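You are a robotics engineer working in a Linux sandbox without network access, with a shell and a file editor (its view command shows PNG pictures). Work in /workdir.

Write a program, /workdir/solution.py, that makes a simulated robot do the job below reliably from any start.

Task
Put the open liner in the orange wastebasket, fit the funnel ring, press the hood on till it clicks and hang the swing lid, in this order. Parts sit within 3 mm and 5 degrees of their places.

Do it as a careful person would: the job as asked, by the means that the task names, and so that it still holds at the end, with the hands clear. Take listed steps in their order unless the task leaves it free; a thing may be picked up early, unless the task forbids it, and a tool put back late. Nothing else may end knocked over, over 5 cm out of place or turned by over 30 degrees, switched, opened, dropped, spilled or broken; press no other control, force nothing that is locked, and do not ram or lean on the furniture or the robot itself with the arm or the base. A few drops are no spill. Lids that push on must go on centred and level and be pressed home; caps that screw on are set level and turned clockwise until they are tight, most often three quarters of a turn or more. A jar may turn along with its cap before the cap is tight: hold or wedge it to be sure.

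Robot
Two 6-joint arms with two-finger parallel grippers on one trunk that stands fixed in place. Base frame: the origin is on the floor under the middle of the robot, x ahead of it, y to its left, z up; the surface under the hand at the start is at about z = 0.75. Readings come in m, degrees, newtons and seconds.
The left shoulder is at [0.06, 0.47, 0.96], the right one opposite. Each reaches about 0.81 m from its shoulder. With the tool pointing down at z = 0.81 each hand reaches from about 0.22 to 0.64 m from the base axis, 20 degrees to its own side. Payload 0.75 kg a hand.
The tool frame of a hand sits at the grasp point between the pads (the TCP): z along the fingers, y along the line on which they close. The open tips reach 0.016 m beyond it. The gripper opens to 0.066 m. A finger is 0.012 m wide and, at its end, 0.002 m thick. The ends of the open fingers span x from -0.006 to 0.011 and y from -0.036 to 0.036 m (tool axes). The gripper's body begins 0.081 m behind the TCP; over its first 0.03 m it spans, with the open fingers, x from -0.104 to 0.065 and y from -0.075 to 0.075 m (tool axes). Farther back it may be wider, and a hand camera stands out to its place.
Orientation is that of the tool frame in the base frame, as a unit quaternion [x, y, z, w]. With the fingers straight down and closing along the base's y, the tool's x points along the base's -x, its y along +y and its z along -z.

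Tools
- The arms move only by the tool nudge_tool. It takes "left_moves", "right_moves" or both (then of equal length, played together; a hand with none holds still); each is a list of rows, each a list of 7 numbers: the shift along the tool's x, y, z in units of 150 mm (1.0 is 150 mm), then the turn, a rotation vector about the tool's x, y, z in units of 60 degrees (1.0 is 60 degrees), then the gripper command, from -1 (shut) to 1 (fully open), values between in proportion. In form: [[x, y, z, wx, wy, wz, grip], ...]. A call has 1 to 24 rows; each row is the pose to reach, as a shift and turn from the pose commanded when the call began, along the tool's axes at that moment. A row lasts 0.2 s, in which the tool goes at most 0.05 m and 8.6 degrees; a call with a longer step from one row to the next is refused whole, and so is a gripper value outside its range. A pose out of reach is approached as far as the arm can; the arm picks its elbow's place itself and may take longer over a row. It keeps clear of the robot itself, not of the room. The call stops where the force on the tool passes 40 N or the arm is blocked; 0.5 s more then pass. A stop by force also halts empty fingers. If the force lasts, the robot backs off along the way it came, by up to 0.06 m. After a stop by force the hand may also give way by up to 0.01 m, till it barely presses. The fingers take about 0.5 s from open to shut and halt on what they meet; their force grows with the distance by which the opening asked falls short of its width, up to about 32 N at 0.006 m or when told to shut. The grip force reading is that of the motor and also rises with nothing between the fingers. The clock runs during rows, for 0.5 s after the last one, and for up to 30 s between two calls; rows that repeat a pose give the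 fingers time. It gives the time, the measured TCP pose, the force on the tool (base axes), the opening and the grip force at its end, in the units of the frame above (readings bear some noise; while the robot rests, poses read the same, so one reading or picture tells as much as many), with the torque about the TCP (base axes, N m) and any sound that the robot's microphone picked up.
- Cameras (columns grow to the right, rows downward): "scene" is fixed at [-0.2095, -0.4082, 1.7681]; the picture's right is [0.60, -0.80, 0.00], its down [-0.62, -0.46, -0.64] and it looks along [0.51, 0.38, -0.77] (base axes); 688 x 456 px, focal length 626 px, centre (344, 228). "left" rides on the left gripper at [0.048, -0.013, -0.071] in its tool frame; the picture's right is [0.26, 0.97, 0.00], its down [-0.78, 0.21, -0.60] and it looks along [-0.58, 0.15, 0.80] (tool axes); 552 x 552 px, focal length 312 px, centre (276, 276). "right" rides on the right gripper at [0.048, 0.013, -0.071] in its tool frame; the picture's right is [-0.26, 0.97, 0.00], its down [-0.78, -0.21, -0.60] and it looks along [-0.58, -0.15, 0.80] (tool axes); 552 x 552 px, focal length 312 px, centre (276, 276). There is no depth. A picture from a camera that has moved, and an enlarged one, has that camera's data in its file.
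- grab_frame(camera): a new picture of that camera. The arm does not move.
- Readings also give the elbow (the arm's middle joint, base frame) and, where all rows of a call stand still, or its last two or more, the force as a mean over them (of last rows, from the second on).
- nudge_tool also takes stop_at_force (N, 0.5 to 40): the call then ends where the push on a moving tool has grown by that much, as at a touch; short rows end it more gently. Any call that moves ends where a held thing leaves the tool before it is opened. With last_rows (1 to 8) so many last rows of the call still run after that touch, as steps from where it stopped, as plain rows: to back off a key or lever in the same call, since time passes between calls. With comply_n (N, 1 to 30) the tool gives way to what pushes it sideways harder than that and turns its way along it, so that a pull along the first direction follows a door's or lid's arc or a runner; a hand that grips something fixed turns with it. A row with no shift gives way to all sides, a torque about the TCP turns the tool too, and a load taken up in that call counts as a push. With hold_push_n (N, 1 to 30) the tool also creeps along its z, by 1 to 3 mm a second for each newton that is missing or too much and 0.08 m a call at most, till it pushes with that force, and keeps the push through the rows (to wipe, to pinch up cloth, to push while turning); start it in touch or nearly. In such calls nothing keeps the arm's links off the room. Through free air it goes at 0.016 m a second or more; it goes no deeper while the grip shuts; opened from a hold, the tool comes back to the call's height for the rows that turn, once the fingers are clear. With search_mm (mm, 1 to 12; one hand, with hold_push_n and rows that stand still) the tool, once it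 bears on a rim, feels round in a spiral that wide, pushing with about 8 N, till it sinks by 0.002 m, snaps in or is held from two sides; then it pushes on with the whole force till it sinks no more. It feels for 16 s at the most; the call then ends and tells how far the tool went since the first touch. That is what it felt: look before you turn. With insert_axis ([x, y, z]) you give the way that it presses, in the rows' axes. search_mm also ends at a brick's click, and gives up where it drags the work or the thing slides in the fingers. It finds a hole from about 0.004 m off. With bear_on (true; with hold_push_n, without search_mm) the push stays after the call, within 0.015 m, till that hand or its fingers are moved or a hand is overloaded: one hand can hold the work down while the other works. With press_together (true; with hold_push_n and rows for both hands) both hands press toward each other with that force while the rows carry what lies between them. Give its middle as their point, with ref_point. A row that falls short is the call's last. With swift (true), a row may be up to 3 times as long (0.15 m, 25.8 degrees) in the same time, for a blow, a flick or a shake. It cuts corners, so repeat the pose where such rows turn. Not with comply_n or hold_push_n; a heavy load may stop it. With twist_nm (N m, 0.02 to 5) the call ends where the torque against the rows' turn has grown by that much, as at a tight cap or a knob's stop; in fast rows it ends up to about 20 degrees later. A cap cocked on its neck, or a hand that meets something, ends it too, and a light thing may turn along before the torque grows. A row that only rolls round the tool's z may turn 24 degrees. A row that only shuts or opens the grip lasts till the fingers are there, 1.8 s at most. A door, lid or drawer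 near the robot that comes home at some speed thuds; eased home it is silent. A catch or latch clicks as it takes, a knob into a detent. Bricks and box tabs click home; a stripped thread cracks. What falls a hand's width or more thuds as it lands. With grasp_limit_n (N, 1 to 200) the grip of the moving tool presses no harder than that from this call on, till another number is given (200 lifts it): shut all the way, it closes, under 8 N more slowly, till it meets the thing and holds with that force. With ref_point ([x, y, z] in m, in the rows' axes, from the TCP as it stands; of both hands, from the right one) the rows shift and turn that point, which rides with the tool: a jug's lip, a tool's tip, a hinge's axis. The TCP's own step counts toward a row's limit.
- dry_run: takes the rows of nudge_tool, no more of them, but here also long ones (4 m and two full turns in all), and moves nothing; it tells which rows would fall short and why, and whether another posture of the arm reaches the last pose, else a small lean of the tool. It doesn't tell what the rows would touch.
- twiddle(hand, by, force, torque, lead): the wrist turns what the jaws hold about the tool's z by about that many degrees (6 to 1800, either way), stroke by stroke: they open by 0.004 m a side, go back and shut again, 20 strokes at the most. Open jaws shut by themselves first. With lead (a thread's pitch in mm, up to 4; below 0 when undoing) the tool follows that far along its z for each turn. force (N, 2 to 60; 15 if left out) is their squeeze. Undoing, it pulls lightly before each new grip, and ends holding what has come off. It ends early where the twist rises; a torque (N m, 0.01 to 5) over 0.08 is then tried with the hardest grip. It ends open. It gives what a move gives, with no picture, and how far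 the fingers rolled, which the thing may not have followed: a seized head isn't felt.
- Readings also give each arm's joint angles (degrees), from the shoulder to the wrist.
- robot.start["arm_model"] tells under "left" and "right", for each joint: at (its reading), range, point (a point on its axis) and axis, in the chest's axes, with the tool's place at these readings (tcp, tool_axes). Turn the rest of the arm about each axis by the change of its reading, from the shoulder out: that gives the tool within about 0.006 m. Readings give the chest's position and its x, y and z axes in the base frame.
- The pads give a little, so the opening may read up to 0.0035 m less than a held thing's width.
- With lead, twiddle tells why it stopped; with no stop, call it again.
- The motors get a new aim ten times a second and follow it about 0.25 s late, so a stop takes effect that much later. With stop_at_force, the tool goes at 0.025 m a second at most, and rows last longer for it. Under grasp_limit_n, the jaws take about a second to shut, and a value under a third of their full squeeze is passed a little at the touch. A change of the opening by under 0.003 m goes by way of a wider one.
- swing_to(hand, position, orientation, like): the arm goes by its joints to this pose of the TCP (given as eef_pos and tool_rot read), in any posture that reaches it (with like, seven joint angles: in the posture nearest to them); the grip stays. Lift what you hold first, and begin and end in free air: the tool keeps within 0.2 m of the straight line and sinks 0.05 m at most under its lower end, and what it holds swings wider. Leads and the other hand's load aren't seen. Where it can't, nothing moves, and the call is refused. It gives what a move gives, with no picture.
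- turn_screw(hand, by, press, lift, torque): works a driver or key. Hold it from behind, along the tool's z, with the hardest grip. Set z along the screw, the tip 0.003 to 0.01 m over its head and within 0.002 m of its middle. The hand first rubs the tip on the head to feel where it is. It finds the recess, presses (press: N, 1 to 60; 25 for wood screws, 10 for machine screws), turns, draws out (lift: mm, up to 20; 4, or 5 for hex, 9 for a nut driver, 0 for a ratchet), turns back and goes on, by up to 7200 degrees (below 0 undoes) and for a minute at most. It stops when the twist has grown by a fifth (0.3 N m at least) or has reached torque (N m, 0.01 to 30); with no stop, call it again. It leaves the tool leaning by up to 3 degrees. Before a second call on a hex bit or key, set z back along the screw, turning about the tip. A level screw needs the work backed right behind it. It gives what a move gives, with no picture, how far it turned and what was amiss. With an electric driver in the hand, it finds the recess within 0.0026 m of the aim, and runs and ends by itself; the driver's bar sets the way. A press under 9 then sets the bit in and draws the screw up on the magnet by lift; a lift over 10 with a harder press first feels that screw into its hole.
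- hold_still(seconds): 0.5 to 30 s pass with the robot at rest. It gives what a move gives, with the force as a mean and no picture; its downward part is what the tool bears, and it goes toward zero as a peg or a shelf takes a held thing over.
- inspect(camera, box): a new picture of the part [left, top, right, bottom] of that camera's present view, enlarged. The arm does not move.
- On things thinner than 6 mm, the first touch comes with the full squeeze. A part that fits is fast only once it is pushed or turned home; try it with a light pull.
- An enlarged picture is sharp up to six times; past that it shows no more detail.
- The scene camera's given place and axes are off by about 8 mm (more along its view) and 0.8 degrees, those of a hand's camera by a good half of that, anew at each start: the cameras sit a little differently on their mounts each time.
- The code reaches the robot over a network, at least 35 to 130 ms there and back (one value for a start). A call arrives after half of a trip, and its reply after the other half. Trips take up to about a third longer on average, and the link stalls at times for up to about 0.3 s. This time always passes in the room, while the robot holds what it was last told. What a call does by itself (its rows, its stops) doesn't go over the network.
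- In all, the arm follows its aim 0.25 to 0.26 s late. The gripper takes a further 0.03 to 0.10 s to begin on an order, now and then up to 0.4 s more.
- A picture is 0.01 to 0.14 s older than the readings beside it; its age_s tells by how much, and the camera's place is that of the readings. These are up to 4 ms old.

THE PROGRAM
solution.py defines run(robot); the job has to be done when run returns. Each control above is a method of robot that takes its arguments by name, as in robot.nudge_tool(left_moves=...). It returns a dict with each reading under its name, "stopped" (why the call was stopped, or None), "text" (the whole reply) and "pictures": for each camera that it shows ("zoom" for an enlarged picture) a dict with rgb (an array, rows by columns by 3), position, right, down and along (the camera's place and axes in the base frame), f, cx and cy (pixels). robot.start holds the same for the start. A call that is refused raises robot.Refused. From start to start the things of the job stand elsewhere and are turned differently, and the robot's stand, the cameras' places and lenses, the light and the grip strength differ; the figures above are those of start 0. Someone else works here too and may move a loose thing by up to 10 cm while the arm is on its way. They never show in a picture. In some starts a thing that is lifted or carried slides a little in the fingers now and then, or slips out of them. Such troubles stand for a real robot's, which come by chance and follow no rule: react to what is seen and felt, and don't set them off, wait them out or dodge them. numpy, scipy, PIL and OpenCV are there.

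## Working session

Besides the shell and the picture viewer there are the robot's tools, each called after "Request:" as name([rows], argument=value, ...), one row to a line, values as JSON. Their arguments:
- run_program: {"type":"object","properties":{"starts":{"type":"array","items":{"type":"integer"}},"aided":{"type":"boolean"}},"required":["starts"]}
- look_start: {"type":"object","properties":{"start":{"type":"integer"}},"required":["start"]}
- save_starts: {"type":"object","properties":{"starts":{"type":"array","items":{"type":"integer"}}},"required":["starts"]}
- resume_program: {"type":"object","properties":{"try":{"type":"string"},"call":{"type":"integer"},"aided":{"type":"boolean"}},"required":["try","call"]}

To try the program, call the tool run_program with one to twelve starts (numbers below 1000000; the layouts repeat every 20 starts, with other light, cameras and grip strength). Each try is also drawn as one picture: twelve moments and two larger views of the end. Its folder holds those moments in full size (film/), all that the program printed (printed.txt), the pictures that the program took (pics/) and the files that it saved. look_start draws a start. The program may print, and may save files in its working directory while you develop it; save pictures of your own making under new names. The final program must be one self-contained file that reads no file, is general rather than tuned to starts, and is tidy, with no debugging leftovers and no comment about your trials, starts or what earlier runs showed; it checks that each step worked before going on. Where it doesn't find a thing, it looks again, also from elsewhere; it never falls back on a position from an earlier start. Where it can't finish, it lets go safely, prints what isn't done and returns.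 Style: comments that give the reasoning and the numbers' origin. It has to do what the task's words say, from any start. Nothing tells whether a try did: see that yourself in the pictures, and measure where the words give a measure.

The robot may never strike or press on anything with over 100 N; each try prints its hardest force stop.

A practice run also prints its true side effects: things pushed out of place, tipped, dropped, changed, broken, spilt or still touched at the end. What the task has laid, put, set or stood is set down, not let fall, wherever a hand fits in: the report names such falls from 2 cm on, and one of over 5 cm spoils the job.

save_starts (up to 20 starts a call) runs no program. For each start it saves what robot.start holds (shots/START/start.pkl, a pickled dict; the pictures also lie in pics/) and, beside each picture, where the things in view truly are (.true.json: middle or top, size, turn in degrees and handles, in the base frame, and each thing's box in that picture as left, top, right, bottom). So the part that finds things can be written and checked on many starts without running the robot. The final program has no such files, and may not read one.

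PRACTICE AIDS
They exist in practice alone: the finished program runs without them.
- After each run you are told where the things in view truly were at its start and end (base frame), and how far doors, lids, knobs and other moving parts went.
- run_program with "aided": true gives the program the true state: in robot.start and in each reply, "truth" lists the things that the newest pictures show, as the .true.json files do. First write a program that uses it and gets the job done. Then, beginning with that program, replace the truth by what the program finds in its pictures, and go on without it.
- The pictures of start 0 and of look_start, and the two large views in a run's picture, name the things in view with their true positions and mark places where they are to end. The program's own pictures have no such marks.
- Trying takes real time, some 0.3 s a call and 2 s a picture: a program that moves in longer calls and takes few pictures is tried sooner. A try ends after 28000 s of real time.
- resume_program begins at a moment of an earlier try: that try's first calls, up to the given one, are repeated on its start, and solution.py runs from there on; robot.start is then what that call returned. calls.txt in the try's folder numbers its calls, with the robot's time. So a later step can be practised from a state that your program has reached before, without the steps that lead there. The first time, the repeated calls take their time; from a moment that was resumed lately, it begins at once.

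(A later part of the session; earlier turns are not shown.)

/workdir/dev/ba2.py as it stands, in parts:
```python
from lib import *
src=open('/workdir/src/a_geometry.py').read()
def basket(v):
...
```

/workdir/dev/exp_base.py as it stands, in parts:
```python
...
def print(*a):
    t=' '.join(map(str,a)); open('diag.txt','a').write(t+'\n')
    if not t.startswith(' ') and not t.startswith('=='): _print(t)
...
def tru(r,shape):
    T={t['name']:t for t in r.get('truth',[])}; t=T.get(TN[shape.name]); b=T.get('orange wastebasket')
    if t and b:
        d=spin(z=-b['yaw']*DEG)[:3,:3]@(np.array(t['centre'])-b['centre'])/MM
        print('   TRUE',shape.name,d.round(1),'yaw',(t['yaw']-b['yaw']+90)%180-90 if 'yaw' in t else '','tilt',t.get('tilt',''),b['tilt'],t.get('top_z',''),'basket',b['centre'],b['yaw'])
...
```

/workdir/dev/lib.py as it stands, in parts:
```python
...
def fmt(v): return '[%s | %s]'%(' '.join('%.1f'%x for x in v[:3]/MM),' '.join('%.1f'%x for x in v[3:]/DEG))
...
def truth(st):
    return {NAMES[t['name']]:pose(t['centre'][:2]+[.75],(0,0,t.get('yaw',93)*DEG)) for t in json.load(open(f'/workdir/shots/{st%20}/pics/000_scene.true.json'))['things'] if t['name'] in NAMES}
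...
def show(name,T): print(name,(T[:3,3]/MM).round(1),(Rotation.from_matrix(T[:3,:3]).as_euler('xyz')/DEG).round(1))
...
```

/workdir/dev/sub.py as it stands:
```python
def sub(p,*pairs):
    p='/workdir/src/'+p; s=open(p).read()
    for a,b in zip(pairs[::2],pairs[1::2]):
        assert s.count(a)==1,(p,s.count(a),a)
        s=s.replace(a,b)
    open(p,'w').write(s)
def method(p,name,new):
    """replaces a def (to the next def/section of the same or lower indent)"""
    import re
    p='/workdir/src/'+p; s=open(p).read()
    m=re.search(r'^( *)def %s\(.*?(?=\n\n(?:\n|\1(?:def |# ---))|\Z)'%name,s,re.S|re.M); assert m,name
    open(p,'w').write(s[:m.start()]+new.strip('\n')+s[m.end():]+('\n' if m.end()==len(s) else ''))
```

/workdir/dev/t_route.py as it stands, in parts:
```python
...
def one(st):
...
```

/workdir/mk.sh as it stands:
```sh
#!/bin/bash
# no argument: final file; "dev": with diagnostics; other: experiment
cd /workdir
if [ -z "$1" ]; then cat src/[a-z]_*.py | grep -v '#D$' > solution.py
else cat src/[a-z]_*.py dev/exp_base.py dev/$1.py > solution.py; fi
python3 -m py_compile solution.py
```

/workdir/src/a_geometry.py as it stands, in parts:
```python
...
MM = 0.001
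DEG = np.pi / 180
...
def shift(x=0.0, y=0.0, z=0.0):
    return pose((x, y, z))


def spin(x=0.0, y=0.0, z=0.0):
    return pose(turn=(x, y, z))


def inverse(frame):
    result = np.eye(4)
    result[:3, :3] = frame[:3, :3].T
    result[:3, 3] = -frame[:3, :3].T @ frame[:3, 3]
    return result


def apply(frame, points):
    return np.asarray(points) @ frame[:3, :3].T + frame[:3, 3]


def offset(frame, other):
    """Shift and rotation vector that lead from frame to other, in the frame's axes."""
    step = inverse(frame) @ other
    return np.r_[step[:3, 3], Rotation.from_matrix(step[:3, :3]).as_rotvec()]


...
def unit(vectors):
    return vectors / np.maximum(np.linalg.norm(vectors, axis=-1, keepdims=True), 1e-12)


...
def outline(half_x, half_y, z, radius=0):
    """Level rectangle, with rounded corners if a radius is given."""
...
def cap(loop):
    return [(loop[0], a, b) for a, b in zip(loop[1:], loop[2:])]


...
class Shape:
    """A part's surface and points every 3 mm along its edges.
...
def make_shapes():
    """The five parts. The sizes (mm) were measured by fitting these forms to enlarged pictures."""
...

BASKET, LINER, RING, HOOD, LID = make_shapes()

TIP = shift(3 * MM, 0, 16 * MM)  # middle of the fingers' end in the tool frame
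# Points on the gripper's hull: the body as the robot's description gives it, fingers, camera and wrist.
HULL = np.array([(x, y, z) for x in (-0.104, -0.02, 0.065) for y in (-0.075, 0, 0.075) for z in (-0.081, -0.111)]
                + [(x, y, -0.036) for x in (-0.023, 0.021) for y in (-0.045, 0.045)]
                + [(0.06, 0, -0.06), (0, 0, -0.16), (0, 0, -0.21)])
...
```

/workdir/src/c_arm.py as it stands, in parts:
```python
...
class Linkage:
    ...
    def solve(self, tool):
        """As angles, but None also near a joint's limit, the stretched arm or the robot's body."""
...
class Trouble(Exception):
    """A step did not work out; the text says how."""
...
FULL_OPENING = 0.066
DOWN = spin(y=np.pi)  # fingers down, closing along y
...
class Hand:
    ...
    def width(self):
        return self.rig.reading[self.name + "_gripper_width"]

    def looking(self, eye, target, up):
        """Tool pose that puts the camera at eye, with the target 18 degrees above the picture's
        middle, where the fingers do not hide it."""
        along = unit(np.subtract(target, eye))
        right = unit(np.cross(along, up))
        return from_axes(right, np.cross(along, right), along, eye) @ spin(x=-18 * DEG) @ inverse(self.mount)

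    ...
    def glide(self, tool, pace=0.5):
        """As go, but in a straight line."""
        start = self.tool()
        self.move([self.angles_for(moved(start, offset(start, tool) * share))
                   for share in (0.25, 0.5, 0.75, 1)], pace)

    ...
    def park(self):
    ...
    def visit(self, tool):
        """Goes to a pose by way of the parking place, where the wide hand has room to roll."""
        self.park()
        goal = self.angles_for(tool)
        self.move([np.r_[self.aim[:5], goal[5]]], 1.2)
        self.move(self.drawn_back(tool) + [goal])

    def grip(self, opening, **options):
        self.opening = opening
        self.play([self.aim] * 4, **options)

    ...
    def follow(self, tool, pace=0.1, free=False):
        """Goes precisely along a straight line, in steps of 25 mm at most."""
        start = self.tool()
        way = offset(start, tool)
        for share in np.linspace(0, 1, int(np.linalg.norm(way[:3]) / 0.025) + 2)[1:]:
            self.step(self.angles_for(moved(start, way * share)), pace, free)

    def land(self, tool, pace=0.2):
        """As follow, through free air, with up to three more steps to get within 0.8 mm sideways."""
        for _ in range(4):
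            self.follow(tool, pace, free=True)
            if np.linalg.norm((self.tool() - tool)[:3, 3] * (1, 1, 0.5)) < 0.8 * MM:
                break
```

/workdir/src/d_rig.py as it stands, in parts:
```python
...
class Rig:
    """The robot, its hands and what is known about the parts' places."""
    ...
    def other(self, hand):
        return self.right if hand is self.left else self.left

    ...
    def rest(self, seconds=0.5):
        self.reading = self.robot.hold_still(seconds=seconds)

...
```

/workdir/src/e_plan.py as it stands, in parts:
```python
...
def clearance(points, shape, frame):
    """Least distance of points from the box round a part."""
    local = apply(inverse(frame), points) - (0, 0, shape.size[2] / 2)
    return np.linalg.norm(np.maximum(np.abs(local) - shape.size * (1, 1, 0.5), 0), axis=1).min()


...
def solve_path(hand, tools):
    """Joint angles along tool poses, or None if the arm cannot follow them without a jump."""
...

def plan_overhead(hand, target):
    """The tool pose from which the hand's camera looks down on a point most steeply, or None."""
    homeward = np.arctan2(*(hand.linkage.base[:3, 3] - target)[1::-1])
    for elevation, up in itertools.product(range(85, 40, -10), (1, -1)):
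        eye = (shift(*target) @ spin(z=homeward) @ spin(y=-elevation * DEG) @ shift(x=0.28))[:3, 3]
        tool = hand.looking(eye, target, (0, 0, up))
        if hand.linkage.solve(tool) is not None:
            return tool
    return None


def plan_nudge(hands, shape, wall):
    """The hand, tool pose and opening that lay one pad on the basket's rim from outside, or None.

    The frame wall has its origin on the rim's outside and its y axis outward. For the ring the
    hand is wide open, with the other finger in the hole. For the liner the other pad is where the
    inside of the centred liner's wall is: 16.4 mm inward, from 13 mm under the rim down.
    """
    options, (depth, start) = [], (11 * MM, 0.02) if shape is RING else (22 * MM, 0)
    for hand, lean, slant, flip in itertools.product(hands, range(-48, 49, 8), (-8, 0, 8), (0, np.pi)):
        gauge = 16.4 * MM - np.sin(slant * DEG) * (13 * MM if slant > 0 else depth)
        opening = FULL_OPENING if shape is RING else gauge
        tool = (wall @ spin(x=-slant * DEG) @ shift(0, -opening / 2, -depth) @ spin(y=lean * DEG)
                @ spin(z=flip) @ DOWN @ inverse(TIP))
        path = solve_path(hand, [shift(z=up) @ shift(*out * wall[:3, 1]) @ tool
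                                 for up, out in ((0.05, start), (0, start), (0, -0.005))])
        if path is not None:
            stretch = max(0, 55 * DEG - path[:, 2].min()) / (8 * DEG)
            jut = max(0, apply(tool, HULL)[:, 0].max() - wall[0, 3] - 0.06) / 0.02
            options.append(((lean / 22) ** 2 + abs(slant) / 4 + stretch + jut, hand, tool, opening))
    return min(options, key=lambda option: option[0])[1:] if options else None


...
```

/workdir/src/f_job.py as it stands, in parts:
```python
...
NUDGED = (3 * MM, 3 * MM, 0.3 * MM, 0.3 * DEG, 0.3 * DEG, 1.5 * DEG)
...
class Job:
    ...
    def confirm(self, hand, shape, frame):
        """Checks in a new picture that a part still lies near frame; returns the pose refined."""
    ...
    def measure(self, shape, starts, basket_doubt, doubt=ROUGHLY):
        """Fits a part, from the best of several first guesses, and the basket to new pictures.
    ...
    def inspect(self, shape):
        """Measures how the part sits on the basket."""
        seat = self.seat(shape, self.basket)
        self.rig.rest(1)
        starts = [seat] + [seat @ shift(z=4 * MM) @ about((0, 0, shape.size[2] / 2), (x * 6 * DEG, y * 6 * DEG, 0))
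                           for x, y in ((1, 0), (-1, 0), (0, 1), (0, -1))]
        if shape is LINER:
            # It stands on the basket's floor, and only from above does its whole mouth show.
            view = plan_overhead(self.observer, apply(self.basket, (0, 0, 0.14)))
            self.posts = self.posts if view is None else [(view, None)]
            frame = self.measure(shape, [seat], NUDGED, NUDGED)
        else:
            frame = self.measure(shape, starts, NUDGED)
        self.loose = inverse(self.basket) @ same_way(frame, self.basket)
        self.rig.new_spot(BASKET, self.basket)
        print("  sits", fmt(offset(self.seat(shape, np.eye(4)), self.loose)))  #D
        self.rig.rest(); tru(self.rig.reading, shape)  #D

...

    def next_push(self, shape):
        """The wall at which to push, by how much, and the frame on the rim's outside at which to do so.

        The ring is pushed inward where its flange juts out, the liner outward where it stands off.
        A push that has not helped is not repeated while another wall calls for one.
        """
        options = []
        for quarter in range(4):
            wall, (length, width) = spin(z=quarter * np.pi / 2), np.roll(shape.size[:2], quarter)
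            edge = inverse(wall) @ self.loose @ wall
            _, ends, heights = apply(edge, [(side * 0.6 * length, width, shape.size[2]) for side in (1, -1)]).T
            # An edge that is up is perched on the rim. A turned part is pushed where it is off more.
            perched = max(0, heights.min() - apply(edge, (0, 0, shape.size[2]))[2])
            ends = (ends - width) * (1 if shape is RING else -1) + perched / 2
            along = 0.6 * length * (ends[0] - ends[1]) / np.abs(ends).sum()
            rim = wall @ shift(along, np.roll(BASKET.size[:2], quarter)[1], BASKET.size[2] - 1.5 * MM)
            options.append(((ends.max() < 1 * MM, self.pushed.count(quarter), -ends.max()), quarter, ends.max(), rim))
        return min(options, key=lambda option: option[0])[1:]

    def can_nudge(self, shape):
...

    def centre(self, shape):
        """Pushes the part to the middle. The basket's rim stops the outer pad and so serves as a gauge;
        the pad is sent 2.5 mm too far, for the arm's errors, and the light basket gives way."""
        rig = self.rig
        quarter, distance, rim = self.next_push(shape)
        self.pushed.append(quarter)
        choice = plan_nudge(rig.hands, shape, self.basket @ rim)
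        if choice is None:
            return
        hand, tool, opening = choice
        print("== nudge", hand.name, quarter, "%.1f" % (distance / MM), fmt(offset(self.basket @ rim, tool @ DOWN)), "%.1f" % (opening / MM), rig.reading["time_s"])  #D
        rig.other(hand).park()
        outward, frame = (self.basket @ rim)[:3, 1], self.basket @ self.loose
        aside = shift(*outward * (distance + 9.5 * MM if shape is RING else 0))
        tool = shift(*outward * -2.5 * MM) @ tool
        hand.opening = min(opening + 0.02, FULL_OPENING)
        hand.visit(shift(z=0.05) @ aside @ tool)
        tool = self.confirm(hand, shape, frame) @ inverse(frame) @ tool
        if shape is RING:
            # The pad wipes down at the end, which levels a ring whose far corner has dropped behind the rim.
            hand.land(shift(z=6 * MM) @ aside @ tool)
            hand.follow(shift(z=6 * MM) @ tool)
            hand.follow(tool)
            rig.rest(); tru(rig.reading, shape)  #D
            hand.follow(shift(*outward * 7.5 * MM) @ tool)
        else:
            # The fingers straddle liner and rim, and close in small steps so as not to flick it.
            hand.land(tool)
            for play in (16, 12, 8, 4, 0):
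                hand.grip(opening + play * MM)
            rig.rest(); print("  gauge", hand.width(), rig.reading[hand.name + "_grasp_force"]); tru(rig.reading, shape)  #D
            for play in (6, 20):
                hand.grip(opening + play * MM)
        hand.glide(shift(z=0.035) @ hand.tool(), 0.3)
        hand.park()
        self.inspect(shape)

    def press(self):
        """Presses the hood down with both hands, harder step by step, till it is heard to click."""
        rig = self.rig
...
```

View /workdir/v/see.png

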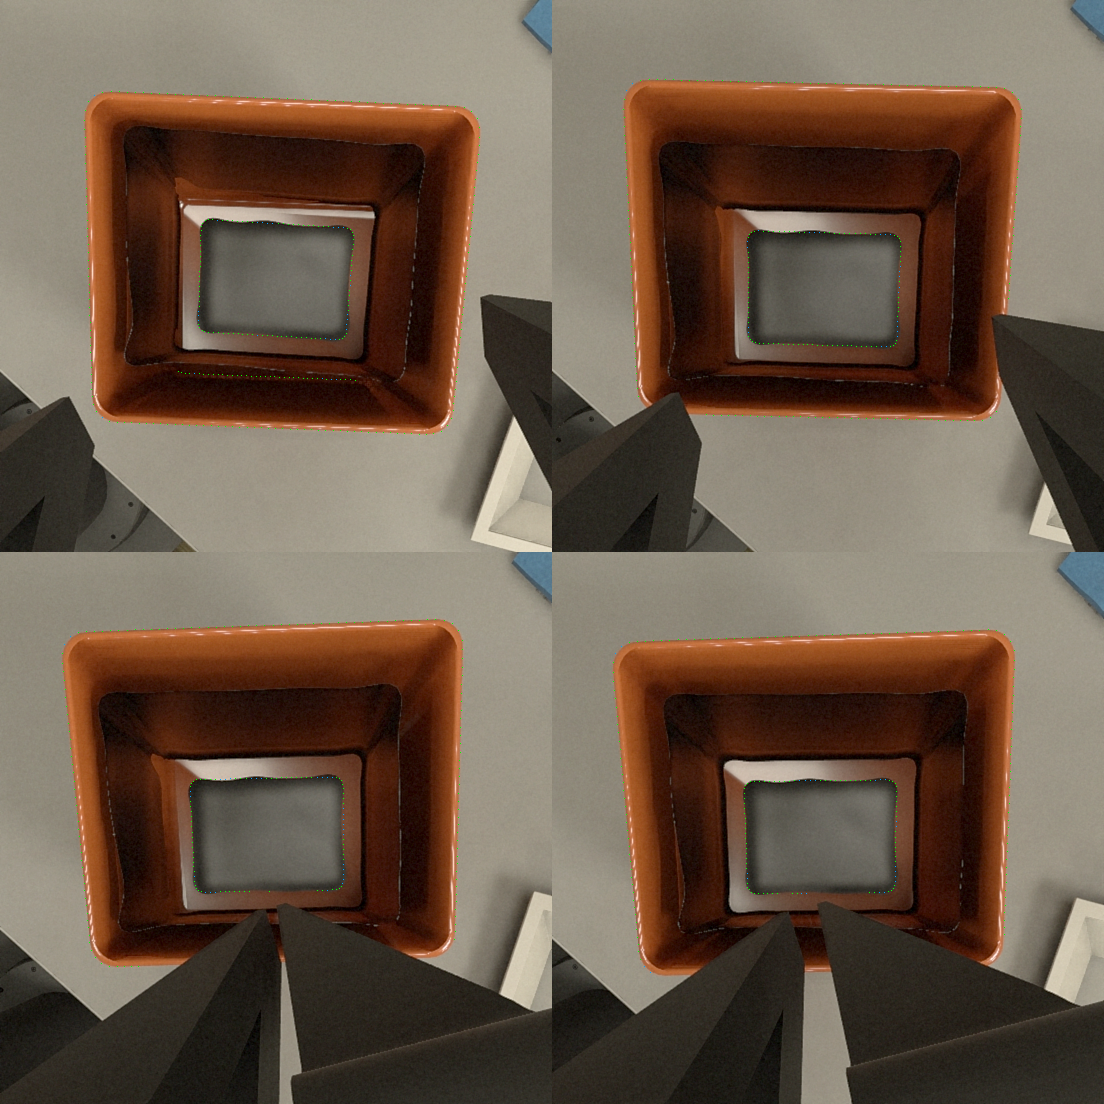

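```bash
cd /workdir && cp -r src src_old5 && cd dev && cat > ed.py <<'E'
from sub import *
sub('a_geometry.py','''BASKET, LINER, RING, HOOD, LID = make_shapes()
''','''BASKET, LINER, RING, HOOD, LID = make_shapes()
# The liner as seen from straight above: its mouth is wrinkled, but a patch on its floor shows sharply.
LINER_FLOOR = Shape("liner", "black", cap(outline(46, 33, 2, 5)), slack=1.6)
LINER_FLOOR.triangles, LINER_FLOOR.painted, LINER_FLOOR.size = LINER.triangles, LINER.painted, LINER.size
''')
method('e_plan.py','plan_overhead','''
def plan_overhead(hands, target):
    """The hand and tool pose with which a camera looks down on a point most steeply."""
    for elevation, distance, hand, up in itertools.product(range(85, 40, -5), (0.28, 0.22), hands, (1, -1)):
        homeward = np.arctan2(*(hand.linkage.base[:3, 3] - target)[1::-1])
        eye = (shift(*target) @ spin(z=homeward) @ spin(y=-elevation * DEG) @ shift(x=distance))[:3, 3]
        tool = hand.looking(eye, target, (0, 0, up))
        if hand.linkage.solve(tool) is not None:
            return hand, tool
    raise Trouble("no camera can look into the basket")
''')
method('e_plan.py','plan_nudge','''
def plan_nudge(hands, shape, basket, wall):
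    """The hand, tool pose and opening with which a push at one of the basket's walls ends, or None.

    The frame wall has its origin on the rim's outside and its y axis outward. For the ring the
    outer pad lies on the rim, and the other finger is in the hole. For the liner the inner
    finger's end is where the centred liner's wall is, and deep, or the liner would rock and not slide.
    """
    options, opening = [], FULL_OPENING if shape is RING else 36 * MM
    for hand, lean, step, flip in itertools.product(hands, range(-48, 49, 8), (-1, 0, 1), (0, np.pi)):
        if shape is RING:
            slant, way = 8 * step, ((0.02, 0.05), (0.02, 0), (-0.005, 0))
            middle = spin(x=-slant * DEG) @ shift(0, -opening / 2, -11 * MM)
        else:
            slant, way = 7 * step - 7, ((0, 0.08), (0, 0))
            middle = shift(0, -17 * MM, -56 * MM) @ spin(x=-slant * DEG) @ shift(y=opening / 2)
        tool = wall @ middle @ spin(y=lean * DEG) @ spin(z=flip) @ DOWN @ inverse(TIP)
        path, hull = solve_path(hand, [shift(*out * wall[:3, 1]) @ shift(z=up) @ tool for out, up in way]), apply(tool, HULL)
        if path is not None and clearance(hull[HULL[:, 2] < -0.05], BASKET, basket) > 6 * MM:
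            stretch = max(0, 55 * DEG - path[:, 2].min()) / (8 * DEG)
            jut = max(0, hull[:, 0].max() - wall[0, 3] - 0.06) / 0.02
            options.append(((lean / 22) ** 2 + 2 * abs(step) + stretch + jut, hand, tool, opening))
    return min(options, key=lambda option: option[0])[1:] if options else None
''')
E
python3 ed.py && cat > t_nudge.py <<'E'
from lib import *
for st in range(20):
    start=pickle.load(open(f'/workdir/shots/{st}/start.pkl','rb'))
    class R: pass
    R.start=start; rig=Rig(R); B=truth(st)[BASKET]; out=[]
    for sh in (LINER,RING):
      for q in range(4):
        l,w=np.roll(BASKET.size[:2],q); wall=B@spin(z=q*np.pi/2)@shift(0,w,.1487); c=plan_nudge(rig.hands,sh,B,wall)
        out.append('NONE      ' if c is None else '%s l%3.0f s%3.0f'%(c[0].name[0],np.arcsin(c[1][:3,2]@wall[:3,0])/DEG,-np.arcsin(c[1][:3,2]@wall[:3,1])/DEG))
    tg=apply(B,(0,0,.14)); o=[]
    for hs in ([rig.right],rig.hands):
        h,t=plan_overhead(hs,tg); e=(t@h.mount)[:3,3]-tg; o.append('%s %.0f %.2f'%(h.name[0],np.arcsin(unit(e)[2])/DEG,np.linalg.norm(e)))
    print('%2d'%st,B[:2,3].round(2),'|'.join(out),o)
E
python3 t_nudge.py
```

```text
 0 [0.4  0.02] l l 16 s -7|l l -0 s -7|l l -8 s -7|r l -8 s -7|l l 24 s -0|l l -0 s -0|l l -8 s -0|r l -8 s -0 ['r 85 0.28', 'l 85 0.28']
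 1 [0.4  0.03] l l -8 s -7|r l-16 s -7|l l 24 s -6|l l 16 s -7|l l-16 s -0|r l-16 s  0|l l 16 s  0|l l 16 s -0 ['r 85 0.28', 'l 85 0.28']
 2 [ 0.44 -0.03] r l-24 s -6|l l 24 s -6|r l  8 s -7|r l -8 s -7|r l-32 s -0|l l 24 s -0|r l  8 s -0|r l -8 s -0 ['r 85 0.28', 'l 85 0.28']
 3 [ 0.48 -0.1 ] r l-16 s -7|r l-16 s -7|r l 24 s -6|r l  8 s -7|r l-16 s  0|r l-24 s -0|r l 24 s -7|r l  8 s  0 ['r 85 0.28', 'r 85 0.28']
 4 [ 0.43 -0.06] r l -8 s -7|r l-16 s -7|r l 16 s -7|r l -0 s -7|r l -8 s  0|r l-24 s -0|r l 24 s  0|r l -0 s -0 ['r 85 0.28', 'r 85 0.28']
 5 [ 0.46 -0.07] r l-16 s -7|r l-24 s -6|l l 40 s -5|r l 16 s -0|r l -8 s -0|r l-24 s  0|l l 40 s -0|r l 32 s  0 ['r 85 0.28', 'r 85 0.28']
 6 [0.57 0.01] l l-40 s -5|r l-40 s -5|l l 48 s -5|l l 40 s -5|l l-40 s  0|r l-40 s  0|l l 48 s  0|l l 32 s  7 ['r 75 0.28', 'l 80 0.22']
 7 [ 0.39 -0.1 ] r l -0 s -7|r l  8 s -7|r l  0 s -7|r l -8 s -7|r l -8 s -0|r l  8 s  0|r l  0 s -0|r l -8 s -0 ['r 85 0.28', 'r 85 0.28']
 8 [0.42 0.03] r l-24 s -6|l l  8 s -7|l l -0 s -7|l l-16 s -7|r l-24 s  0|l l  8 s -0|l l -0 s -0|l l-24 s  0 ['r 85 0.28', 'l 85 0.28']
 9 [0.42 0.02] l l  8 s -7|r l 16 s -7|l l-24 s -6|r l-32 s -6|l l  8 s -0|l l -0 s -0|l l-24 s -0|r l-32 s  0 ['r 85 0.28', 'l 85 0.28']
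10 [ 0.38 -0.  ] l l-16 s -7|r l-16 s -7|l l 16 s -7|l l -0 s -7|l l-24 s -0|r l-16 s -0|l l  8 s -0|l l -0 s -0 ['r 85 0.28', 'l 85 0.28']
11 [0.4  0.05] l l -8 s -7|r l-16 s -7|l l  8 s -7|l l  8 s -7|l l -8 s  0|r l-16 s -0|l l 16 s  0|l l 16 s  0 ['r 85 0.28', 'l 85 0.28']
12 [ 0.34 -0.09] r l  8 s -7|r l  0 s -7|r l -8 s -7|r l  8 s -7|r l  8 s  0|r l -8 s -0|r l -8 s -0|r l -0 s -0 ['r 85 0.28', 'l 85 0.28']
13 [ 0.4 -0.1] r l -8 s -7|r l -8 s -7|r l  8 s -7|r l  0 s -7|r l -8 s -0|r l-16 s  0|r l  8 s  0|r l -8 s -0 ['r 85 0.28', 'r 85 0.28']
14 [0.45 0.01] l l 16 s -7|l l-16 s -7|r l-16 s -7|l l 32 s -6|l l 16 s  0|l l-16 s -0|r l-16 s -0|l l 32 s  0 ['r 85 0.28', 'l 85 0.28']
15 [ 0.4 -0.1] r l -8 s -7|r l -8 s -7|r l  8 s -7|r l  8 s -7|r l-16 s  0|r l -8 s  0|r l  8 s -0|r l  8 s -0 ['r 85 0.28', 'r 85 0.28']
16 [0.32 0.03] l l 16 s -7|l l-16 s -7|l l  8 s -7|l l 16 s -7|l l 16 s  0|l l-16 s -0|r l-16 s  0|l l  8 s -0 ['r 85 0.28', 'l 85 0.28']
17 [0.5  0.05] l l 24 s -6|l l-16 s -7|r l-40 s -5|l l 32 s -6|l l 24 s  0|l l-16 s -0|r l-32 s  0|l l 32 s -0 ['r 80 0.28', 'l 85 0.28']
18 [ 0.49 -0.04] r l-16 s -7|r l-32 s -6|l l 32 s -6|r l 16 s -7|r l-16 s  0|r l-32 s  0|l l 32 s  0|r l 16 s  0 ['r 85 0.28', 'r 85 0.28']
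19 [ 0.34 -0.06] r l -8 s -7|r l  8 s -7|r l  8 s -7|r l -8 s -7|r l  0 s -0|l l  8 s -0|r l  8 s  0|r l-16 s  0 ['r 85 0.28', 'l 85 0.28']
```

```bash
cd /workdir/dev && cat > ed.py <<'E'
from sub import *
method('e_plan.py','plan_nudge','''
def on_rim(basket, quarter):
    """The frame in the middle of the rim's outside at one of the basket's four walls, with y outward."""
    return basket @ spin(z=quarter * np.pi / 2) @ shift(0, BASKET.size[1 - quarter % 2], BASKET.size[2] - 1.5 * MM)


def plan_nudge(hands, shape, basket, quarter, along):
    """The hand, tool pose and opening with which a push ends, that far along a wall; or None.

    For the ring the outer pad lies on the rim, and the other finger is in the hole. For the liner
    the inner finger's end is where the centred liner's wall is, 17 mm in from the rim's outside.
    """
    options, wall = [], on_rim(basket, quarter)
    for hand, lean, step, flip in itertools.product(hands, np.arange(-48, 49, 8) * DEG, (-1, 0, 1), (0, np.pi)):
        if shape is RING:
            opening, place, way = FULL_OPENING, along, ((0.02, 0.05), (0.02, 0), (-0.005, 0))
            middle = spin(x=-8 * step * DEG) @ shift(place, -opening / 2, -11 * MM)
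        else:
            # Pushed higher up, the liner rocks and does not slide. The finger widens by 17 degrees
            # to either side, and has to stay clear of the next walls.
            opening, depth, way = 36 * MM, (42 * MM, 30 * MM)[quarter % 2], ((0, 0.08), (0, 0))
            room = LINER.size[quarter % 2] - 12 * MM
            place = np.clip(along, -room - depth * np.tan(lean - 17 * DEG), room - depth * np.tan(lean + 17 * DEG))
            middle = shift(place, -17 * MM, -depth - 14 * MM) @ spin(x=(7 - 7 * step) * DEG) @ shift(y=opening / 2)
        tool = wall @ middle @ spin(y=lean) @ spin(z=flip) @ DOWN @ inverse(TIP)
        path = solve_path(hand, [shift(*out * wall[:3, 1]) @ shift(z=up) @ tool for out, up in way])
        hull = apply(tool, HULL)
        if path is not None and clearance(hull[HULL[:, 2] < -0.05], BASKET, basket) > 6 * MM and abs(place) < 0.046:
            stretch = max(0, 55 * DEG - path[:, 2].min()) / (8 * DEG)
            jut = max(0, hull[:, 0].max() - wall[0, 3] - 0.06) / 0.02
            cost = (lean / (22 * DEG)) ** 2 + 2 * abs(step) + abs(place - along) / 0.008 + stretch + jut
            options.append((cost, hand, tool, opening))
    return min(options, key=lambda option: option[0])[1:] if options else None
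''')
method('f_job.py','next_push','''
    def next_push(self, shape):
        """The wall at which to push, by how much, and how far from the wall's middle.

        The ring is pushed inward where its flange juts out, the liner outward where it stands off.
        A push that has not helped is not repeated while another wall calls for one.
        """
        options = []
        for quarter in range(4):
            wall, (length, width) = spin(z=quarter * np.pi / 2), np.roll(shape.size[:2], quarter)
            edge = inverse(wall) @ self.loose @ wall
            _, ends, heights = apply(edge, [(side * 0.6 * length, width, shape.size[2]) for side in (1, -1)]).T
            # An edge that is up is perched on the rim. A turned part is pushed where it is off more.
            perched = max(0, heights.min() - apply(edge, (0, 0, shape.size[2]))[2])
            ends = (ends - width) * (1 if shape is RING else -1) + perched / 2
            along = 0.6 * length * (ends[0] - ends[1]) / np.abs(ends).sum()
            options.append(((ends.max() < 1 * MM, self.pushed.count(quarter), -ends.max()), quarter, ends.max(), along))
        return min(options)[1:]
''')
method('f_job.py','centre','''
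    def centre(self, shape):
        """Pushes the liner or the ring to the middle, and measures again."""
        rig = self.rig
        quarter, distance, along = self.next_push(shape)
        self.pushed.append(quarter)
        choice = plan_nudge(rig.hands, shape, self.basket, quarter, along)
        if choice is None:
            return
        hand, tool, opening = choice
        print("== nudge", hand.name, quarter, "%.1f" % (distance / MM), fmt(offset(on_rim(self.basket, quarter), tool @ TIP @ DOWN)), rig.reading["time_s"])  #D
        rig.other(hand).park()
        outward, frame = on_rim(self.basket, quarter)[:3, 1], self.basket @ self.loose
        aside = shift(*outward * (distance + 7 * MM if shape is RING else 0))
        hand.opening = min(opening + 26 * MM, FULL_OPENING)
        hand.visit(shift(z=0.05 if shape is RING else 0.08) @ aside @ tool)
        tool = self.confirm(hand, shape, frame) @ inverse(frame) @ tool
        if shape is RING:
            # The rim stops the pad and so serves as a gauge: the pad is sent 2.5 mm too far, for the
            # arm's errors, and the light basket gives way. It wipes down at the end, which levels a
            # ring whose far corner has dropped behind the rim.
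            home = shift(*outward * -2.5 * MM) @ tool
            hand.land(shift(z=6 * MM) @ aside @ tool)
            hand.follow(shift(z=6 * MM) @ home)
            hand.follow(home)
            rig.rest(); tru(rig.reading, shape)  #D
            hand.follow(shift(*outward * 5 * MM) @ tool)
        else:
            # The fingers straddle liner and rim, and close in small steps so as not to flick it.
            hand.land(tool, 0.3)
            for play in (16, 12, 8, 4, 0):
                hand.grip(opening + play * MM)
            rig.rest(); print("  gauge", hand.width(), rig.reading[hand.name + "_grasp_force"]); tru(rig.reading, shape)  #D
            hand.grip(opening + 26 * MM)
            hand.follow(shift(z=0.045) @ tool, 0.3)
        hand.glide(shift(z=0.035) @ hand.tool(), 0.3)
        hand.park()
        self.inspect(shape)
''')
sub('f_job.py','''            # It stands on the basket's floor, and only from above does its whole mouth show.
            view = plan_overhead(self.observer, apply(self.basket, (0, 0, 0.14)))
            self.posts = self.posts if view is None else [(view, None)]
            frame = self.measure(shape, [seat], NUDGED, NUDGED)
''','''            observer, view = plan_overhead([self.observer, self.rig.other(self.observer)], apply(self.basket, (0, 0, 0.14)))
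            self.rig.other(observer).park()
            self.observer, self.posts, observer.opening = observer, [(view, None)], FULL_OPENING
            frame = self.measure(LINER_FLOOR, [seat], NUDGED, NUDGED)
''')
E
python3 ed.py && cat > t_nudge.py <<'E'
from lib import *
for st in range(20):
    start=pickle.load(open(f'/workdir/shots/{st}/start.pkl','rb'))
    class R: pass
    R.start=start; rig=Rig(R); B=truth(st)[BASKET]; out=[]
    for sh in (LINER,):
      for q in range(4):
        wall=on_rim(B,q); c=plan_nudge(rig.hands,sh,B,q,0)
        out.append('NONE      ' if c is None else '%s l%3.0f s%3.0f a%3.0f'%(c[0].name[0],np.arcsin(c[1][:3,2]@wall[:3,0])/DEG,-np.arcsin(c[1][:3,2]@wall[:3,1])/DEG,(inverse(wall)@c[1]@TIP)[0,3]/MM))
    print('%2d'%st,B[:2,3].round(2),' | '.join(out))
E
python3 t_nudge.py; cat t_route.py
```

```text
 0 [0.4  0.02] l l 16 s -7 a  0 | l l -0 s -7 a -0 | l l -8 s -7 a -0 | r l -8 s -7 a -0
 1 [0.4  0.03] l l -8 s -7 a -0 | r l-16 s -7 a  0 | l l 24 s -6 a  0 | l l 16 s -7 a -0
 2 [ 0.44 -0.03] r l-24 s -6 a -0 | l l 24 s -6 a  0 | r l  8 s -7 a  0 | r l -8 s -7 a -0
 3 [ 0.48 -0.1 ] r l-16 s -7 a  0 | r l-24 s -6 a -0 | r l 24 s -6 a  0 | r l  8 s -7 a  0
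 4 [ 0.43 -0.06] r l -8 s -7 a  0 | r l-16 s -7 a -0 | r l 16 s -7 a -0 | r l -0 s -7 a  0
 5 [ 0.46 -0.07] r l-16 s -7 a -0 | r l-24 s -6 a  0 | l l 32 s -6 a -0 | r l 16 s -0 a  0
 6 [0.57 0.01] l l-32 s  0 a -0 | r l-32 s -6 a  0 | NONE       | l l 32 s -0 a -0
 7 [ 0.39 -0.1 ] r l -0 s -7 a -0 | r l  8 s -7 a  0 | r l  0 s -7 a -0 | r l -8 s -7 a -0
 8 [0.42 0.03] r l-24 s -6 a -0 | l l  8 s -7 a  0 | l l -0 s -7 a -0 | l l-24 s -6 a -0
 9 [0.42 0.02] l l  8 s -7 a  0 | l l -8 s -7 a  0 | l l-24 s -6 a -0 | r l-32 s -6 a -0
10 [ 0.38 -0.  ] l l-16 s -7 a -0 | r l-16 s -7 a  0 | l l 16 s -7 a -0 | l l -0 s -7 a  0
11 [0.4  0.05] l l -8 s -7 a -0 | r l-16 s -7 a  0 | l l  8 s -7 a  0 | l l  8 s -7 a  0
12 [ 0.34 -0.09] r l  8 s -7 a  0 | r l  0 s -7 a  0 | r l -8 s -7 a -0 | r l -0 s -7 a -0
13 [ 0.4 -0.1] r l -8 s -7 a  0 | r l -8 s -7 a -0 | r l  8 s -7 a  0 | r l  0 s -7 a  0
14 [0.45 0.01] l l 16 s -7 a -0 | l l-16 s -7 a  0 | r l-16 s -7 a -0 | l l 32 s -6 a  0
15 [ 0.4 -0.1] r l -8 s -7 a  0 | r l -8 s -7 a -0 | r l  8 s -7 a  0 | r l  8 s -7 a  0
16 [0.32 0.03] l l 16 s -7 a -0 | l l-16 s -7 a  0 | l l  8 s -7 a  0 | l l 16 s -7 a -0
17 [0.5  0.05] l l 24 s -6 a  0 | l l-16 s -7 a -0 | r l-32 s -6 a  0 | l l 32 s -6 a -0
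18 [ 0.49 -0.04] r l-16 s -7 a  0 | r l-32 s -6 a  0 | l l 32 s -6 a -0 | r l 16 s -7 a  0
19 [ 0.34 -0.06] r l -8 s -7 a -0 | l l 16 s -7 a  0 | r l  8 s -7 a -0 | r l -8 s -7 a -0
from t_plan import *
from multiprocessing import Pool
Hand.park=lambda s:None
CL=pickle.load(open('clutter.pkl','rb'))
def clutter(st,T):
    cx,cy=T[LINER][0,3]+.30,T[LINER][1,3]-.085
    g=lambda *r:np.array(list(itertools.product(*[np.linspace(a,b,int((b-a)/.01)+1) for a,b in r])))
    L=CL.get(st,{}).get('basket leaflet') or dict(centre=[cx-.16,cy+.46],yaw=-87)
    lf=np.array([(x,-.08+.08*h/.213,h) for x,h,_ in g((-.165,.165),(0,.213),(0,0))])
    return {'div':g((cx-.12,cx+.3),(cy-.615,cy-.615),(.75,1.07)),'leaf':apply(shift(*L['centre'][:2],.75)@spin(z=L['yaw']*DEG),lf),'cup':g((cx-.045,cx+.045),(cy-.045,cy+.045),(.862,.862))}
from scipy.spatial import cKDTree
DENSE=np.array([(x,y,z) for x in np.linspace(-.104,.065,7) for y in np.linspace(-.075,.075,6) for z in (-.081,-.111)]+[(0,y,z) for y in (-.04,.04) for z in (0,-.04)])
def swept(plan):
    h=plan.hand; look=plan.source@plan.grip@LOOK_BACK; goal=h.angles_for(look); park=h.angles_for(shift(*np.multiply(PARKING,(1,h.side,1)))@DOWN); park[5]=goal[5]
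    way=[park,*h.drawn_back(look),goal,h.angles_for(plan.source@plan.grip)]+[h.angles_for(f@plan.grip) for f in carry_path(plan)]+[h.angles_for(plan.goal@plan.grip)]
    way=np.concatenate([np.linspace(a,b,6) for a,b in zip(way,way[1:])])
    return np.concatenate([np.r_[apply(h.linkage.tool(a),DENSE),arm_points(h,a)] for a in way]+[apply(f,plan.shape.points[::5]) for f in carry_path(plan)])
def one(st):
    rig=fake(st); T=truth(st); out=[]; t=time.time(); front=min(apply(f,s.points)[:,0].min() for s,f in T.items())
    job=Job.__new__(Job); job.rig=rig; job.stack=BASKET; [rig.new_spot(*e) for e in T.items()]; C={k:cKDTree(v) for k,v in clutter(st,T).items()}
    for k,sh in enumerate(ORDER):
        job.fitted={o:None for o in ORDER[:k]}
        r=plan_route(rig.hands,sh,T[sh],T[BASKET]@shift(z=SEAT[sh]),job.desk(sh))
        near=''
        if r:
            P=np.concatenate([swept(p) for p in r]); near=''.join(' !%s%d'%(n,d/MM) for n,c in C.items() for d in [c.query(P)[0].min()] if d<.035)
        if len(r)!=1 or r[0].cost>11 or near or (sh is RING and r[0].pinch.slant==30): out.append(sh.name[-4:]+' '+' + '.join(map(desc,r))+near)
        if r and VIEWS:
            try: job.choose_posts(r[-1])
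            except Trouble: out.append(sh.name+' NOVIEW'); continue
            e=[unit((v@job.observer.mount)[:3,3]-apply(T[BASKET],(0,0,.17))) for v,_ in job.posts]
            a=np.arccos(np.clip(e[0]@e[-1],-1,1))/DEG
            if a<22: out.append('%s views %d'%(sh.name[-5:],a))
    return '%2d '%st+' | '.join(out)+' %.0fs'%(time.time()-t)
VIEWS='v' in sys.argv
if __name__=='__main__':
    with Pool(2) as p:
        for l in p.imap(one,[int(a) for a in sys.argv[1:] if a!='v'] or range(20)): print(l)
```

```bash
cd /workdir/dev && cat > ed.py <<'E'
from sub import *
sub('e_plan.py','(-1, 0, 1), (0, np.pi)):\n        if shape is RING:','range(-2, 3), (0, np.pi)):\n        if shape is RING:','2 * abs(step) + abs(place','2 * step ** 2 + abs(place')
E
python3 ed.py && python3 t_nudge.py | sed -n '6,7p;18,19p'; time python3 t_route.py v
```

```text
 5 [ 0.46 -0.07] r l-16 s -7 a -0 | r l-24 s -6 a  0 | l l 32 s -6 a -0 | r l 16 s -0 a  0
 6 [0.57 0.01] l l-32 s  0 a -0 | r l-32 s -6 a  0 | NONE       | l l 32 s -0 a -0
17 [0.5  0.05] l l 24 s -6 a  0 | l l-16 s -7 a -0 | r l-32 s -6 a  0 | l l 32 s -6 a -0
18 [ 0.49 -0.04] r l-16 s -7 a  0 | r l-32 s -6 a  0 | l l 32 s -6 a -0 | r l 16 s -7 a  0
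 0 hood r 61,0/0 l 8 t  -3 c1 !div34 25s
 1  22s
 2  lid l 0,0/0 l16 t 108 c1 + l 0,0/0 l40 t -10 c3 28s
 3 iner l -24,46/0 l48 t  66 c31 |  lid l 0,0/0 l24 t  85 c6 + r 0,0/0 l48 t -21 c10 | g lid views 0 20s
 4 iner r -35,46/0 l32 t -95 c19 | ring r 62,0/35 l16 t 999 c13 |  lid l 0,0/0 l 0 t  86 c1 + l 0,0/0 l40 t  -2 c7 23s
 5 iner l 30,46/0 l40 t 999 c22 | ring r 60,0/40 l16 t  12 c19 !div24 30s
 6 iner l 30,46/0 l40 t  18 c17 | hood r 61,0/0 l 0 t   4 c0 + r 61,0/0 l40 t  31 c4 |  lid l 0,0/0 l48 t  15 c8 !leaf32 18s
 7 iner l 35,46/0 l32 t  -1 c13 | ring r 20,52/30 l 0 t 122 c13 + r 60,0/40 l 0 t  12 c2 | hood r 61,0/0 l 0 t  72 c0 !div14 38s
 8  17s
 9  18s
10  19s
11 ring r 65,0/30 l 0 t  99 c12 19s
12 iner l 48,46/0 l 0 t   7 c0 + r -45,46/0 l 8 t -89 c5 | ring r 20,52/30 l 8 t -13 c16 34s
13  lid l 0,0/0 l40 t   9 c12 !leaf1 23s
14 ring r 0,52/30 l 0 t 123 c11 | hood r 61,0/0 l16 t 100 c3 !div18 17s
15 iner r -39,46/0 l24 t-107 c16 |  lid l 0,0/0 l56 t -98 c16 27s
16 ring r 65,-20/30 l 0 t  70 c15 |  lid l 0,0/0 l 8 t  55 c0 !leaf11 36s
17 hood r 61,0/0 l 0 t  69 c0 + r 61,0/0 l48 t  20 c8 !div8 18s
18 iner l -30,46/0 l40 t  72 c23 |  lid l 0,0/0 l48 t 999 c13 21s
19  20s
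real	4m0.275s
user	7m46.015s
sys	0m2.015s
```

```bash
cd /workdir && ./mk.sh dev
```

```text
(no output)
```

Request:
run_program(starts=[133,137,145,126], aided=true)

```text
start 133: the program ran to its end; ended at 631 s after 312 calls; force stops 0; side effects: none; picture: runs/035_start133/film.png
truly, at the start (base frame, m): open liner middle [0.37, 0.055, 0.808]; desk bin top [0.404, -0.097, 0.754], turned -169.0 degrees; funnel ring middle [0.407, -0.354, 0.762], turned -143.0 degrees; swing lid middle [0.364, 0.17, 0.772], turned 2.0 degrees; basket hood middle [0.404, -0.568, 0.778], turned 159.0 degrees; orange wastebasket middle [0.404, -0.097, 0.825], turned -169.0 degrees; spare bin bag middle [0.612, 0.126, 0.757]; paper cup middle [0.67, -0.03, 0.806], turned -90.0 degrees; sponge middle [0.65, -0.49, 0.766]
truly, at the end (base frame, m): open liner middle [0.404, -0.099, 0.812]; funnel ring middle [0.404, -0.098, 0.89], turned 11.0 degrees; swing lid middle [0.405, -0.098, 0.931], turned 11.0 degrees; basket hood middle [0.404, -0.098, 0.916], turned -169.0 degrees; basket leaflet middle [0.467, 0.442, 0.857], turned -91.0 degrees
Done.
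cpu 83

start 137: the program ran to its end; ended at 856 s after 455 calls; force stops 0; side effects: none; picture: runs/035_start137/film.png
truly, at the start (base frame, m): open liner middle [0.42, 0.205, 0.808]; funnel ring middle [0.44, -0.153, 0.762], turned -106.0 degrees; swing lid middle [0.388, 0.338, 0.772], turned -1.0 degrees; basket hood middle [0.502, -0.442, 0.778], turned 111.0 degrees; orange wastebasket middle [0.502, 0.048, 0.825], turned 19.0 degrees; sponge middle [0.7, -0.34, 0.766]; spare bin bag middle [0.662, 0.276, 0.757]
truly, at the end (base frame, m): open liner middle [0.504, 0.052, 0.812]; funnel ring middle [0.503, 0.051, 0.89], turned -162.0 degrees; swing lid middle [0.505, 0.051, 0.931], turned 18.0 degrees; basket hood middle [0.503, 0.05, 0.916], turned -162.0 degrees
truly, parts that move: spray bottle trigger turns from 0 (shut) to 20 (open) degrees: -0 at the start, -0 to -0 on the way, -0 at the end
Trouble: the funnel ring is not where it was.
Done.
cpu 99

start 145: the program ran to its end; ended at 786 s after 361 calls; force stops 0; side effects: none; picture: runs/035_start145/film.png
truly, at the start (base frame, m): open liner middle [0.42, 0.105, 0.808]; funnel ring middle [0.53, -0.297, 0.762], turned -60.0 degrees; swing lid middle [0.404, 0.283, 0.772], turned -82.0 degrees; basket hood middle [0.441, -0.502, 0.778], turned 81.0 degrees; orange wastebasket middle [0.463, -0.069, 0.825], turned 132.0 degrees
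truly, at the end (base frame, m): open liner middle [0.461, -0.071, 0.813]; funnel ring middle [0.463, -0.071, 0.89], turned -48.0 degrees; swing lid middle [0.462, -0.069, 0.931], turned -48.0 degrees; basket hood middle [0.464, -0.071, 0.916], turned 132.0 degrees
truly, parts that move: spray bottle trigger turns from 0 (shut) to 20 (open) degrees: -0 at the start, -0 to -0 on the way, -0 at the end
Done.
cpu 98

start 126: the program ran to its end; ended at 926 s after 441 calls; force stops 0; side effects: none; picture: runs/035_start126/film.png
truly, at the start (base frame, m): open liner middle [0.47, 0.205, 0.808]; funnel ring middle [0.481, -0.193, 0.762], turned -83.0 degrees; swing lid middle [0.443, 0.426, 0.772], turned 96.0 degrees; basket hood middle [0.487, -0.398, 0.778], turned 76.0 degrees; orange wastebasket middle [0.572, 0.012, 0.825], turned 111.0 degrees; spare bin bag middle [0.712, 0.276, 0.757]
truly, at the end (base frame, m): open liner middle [0.569, 0.009, 0.813]; funnel ring middle [0.569, 0.012, 0.89], turned -68.0 degrees; swing lid middle [0.569, 0.012, 0.931], turned 113.0 degrees; basket hood middle [0.569, 0.012, 0.916], turned 113.0 degrees
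truly, parts that move: spray bottle trigger turns from 0 (shut) to 20 (open) degrees: -0 at the start, -0 to -0 on the way, -0 at the end
Trouble: a pose is out of the right hand's reach.
Done.
cpu 139
```

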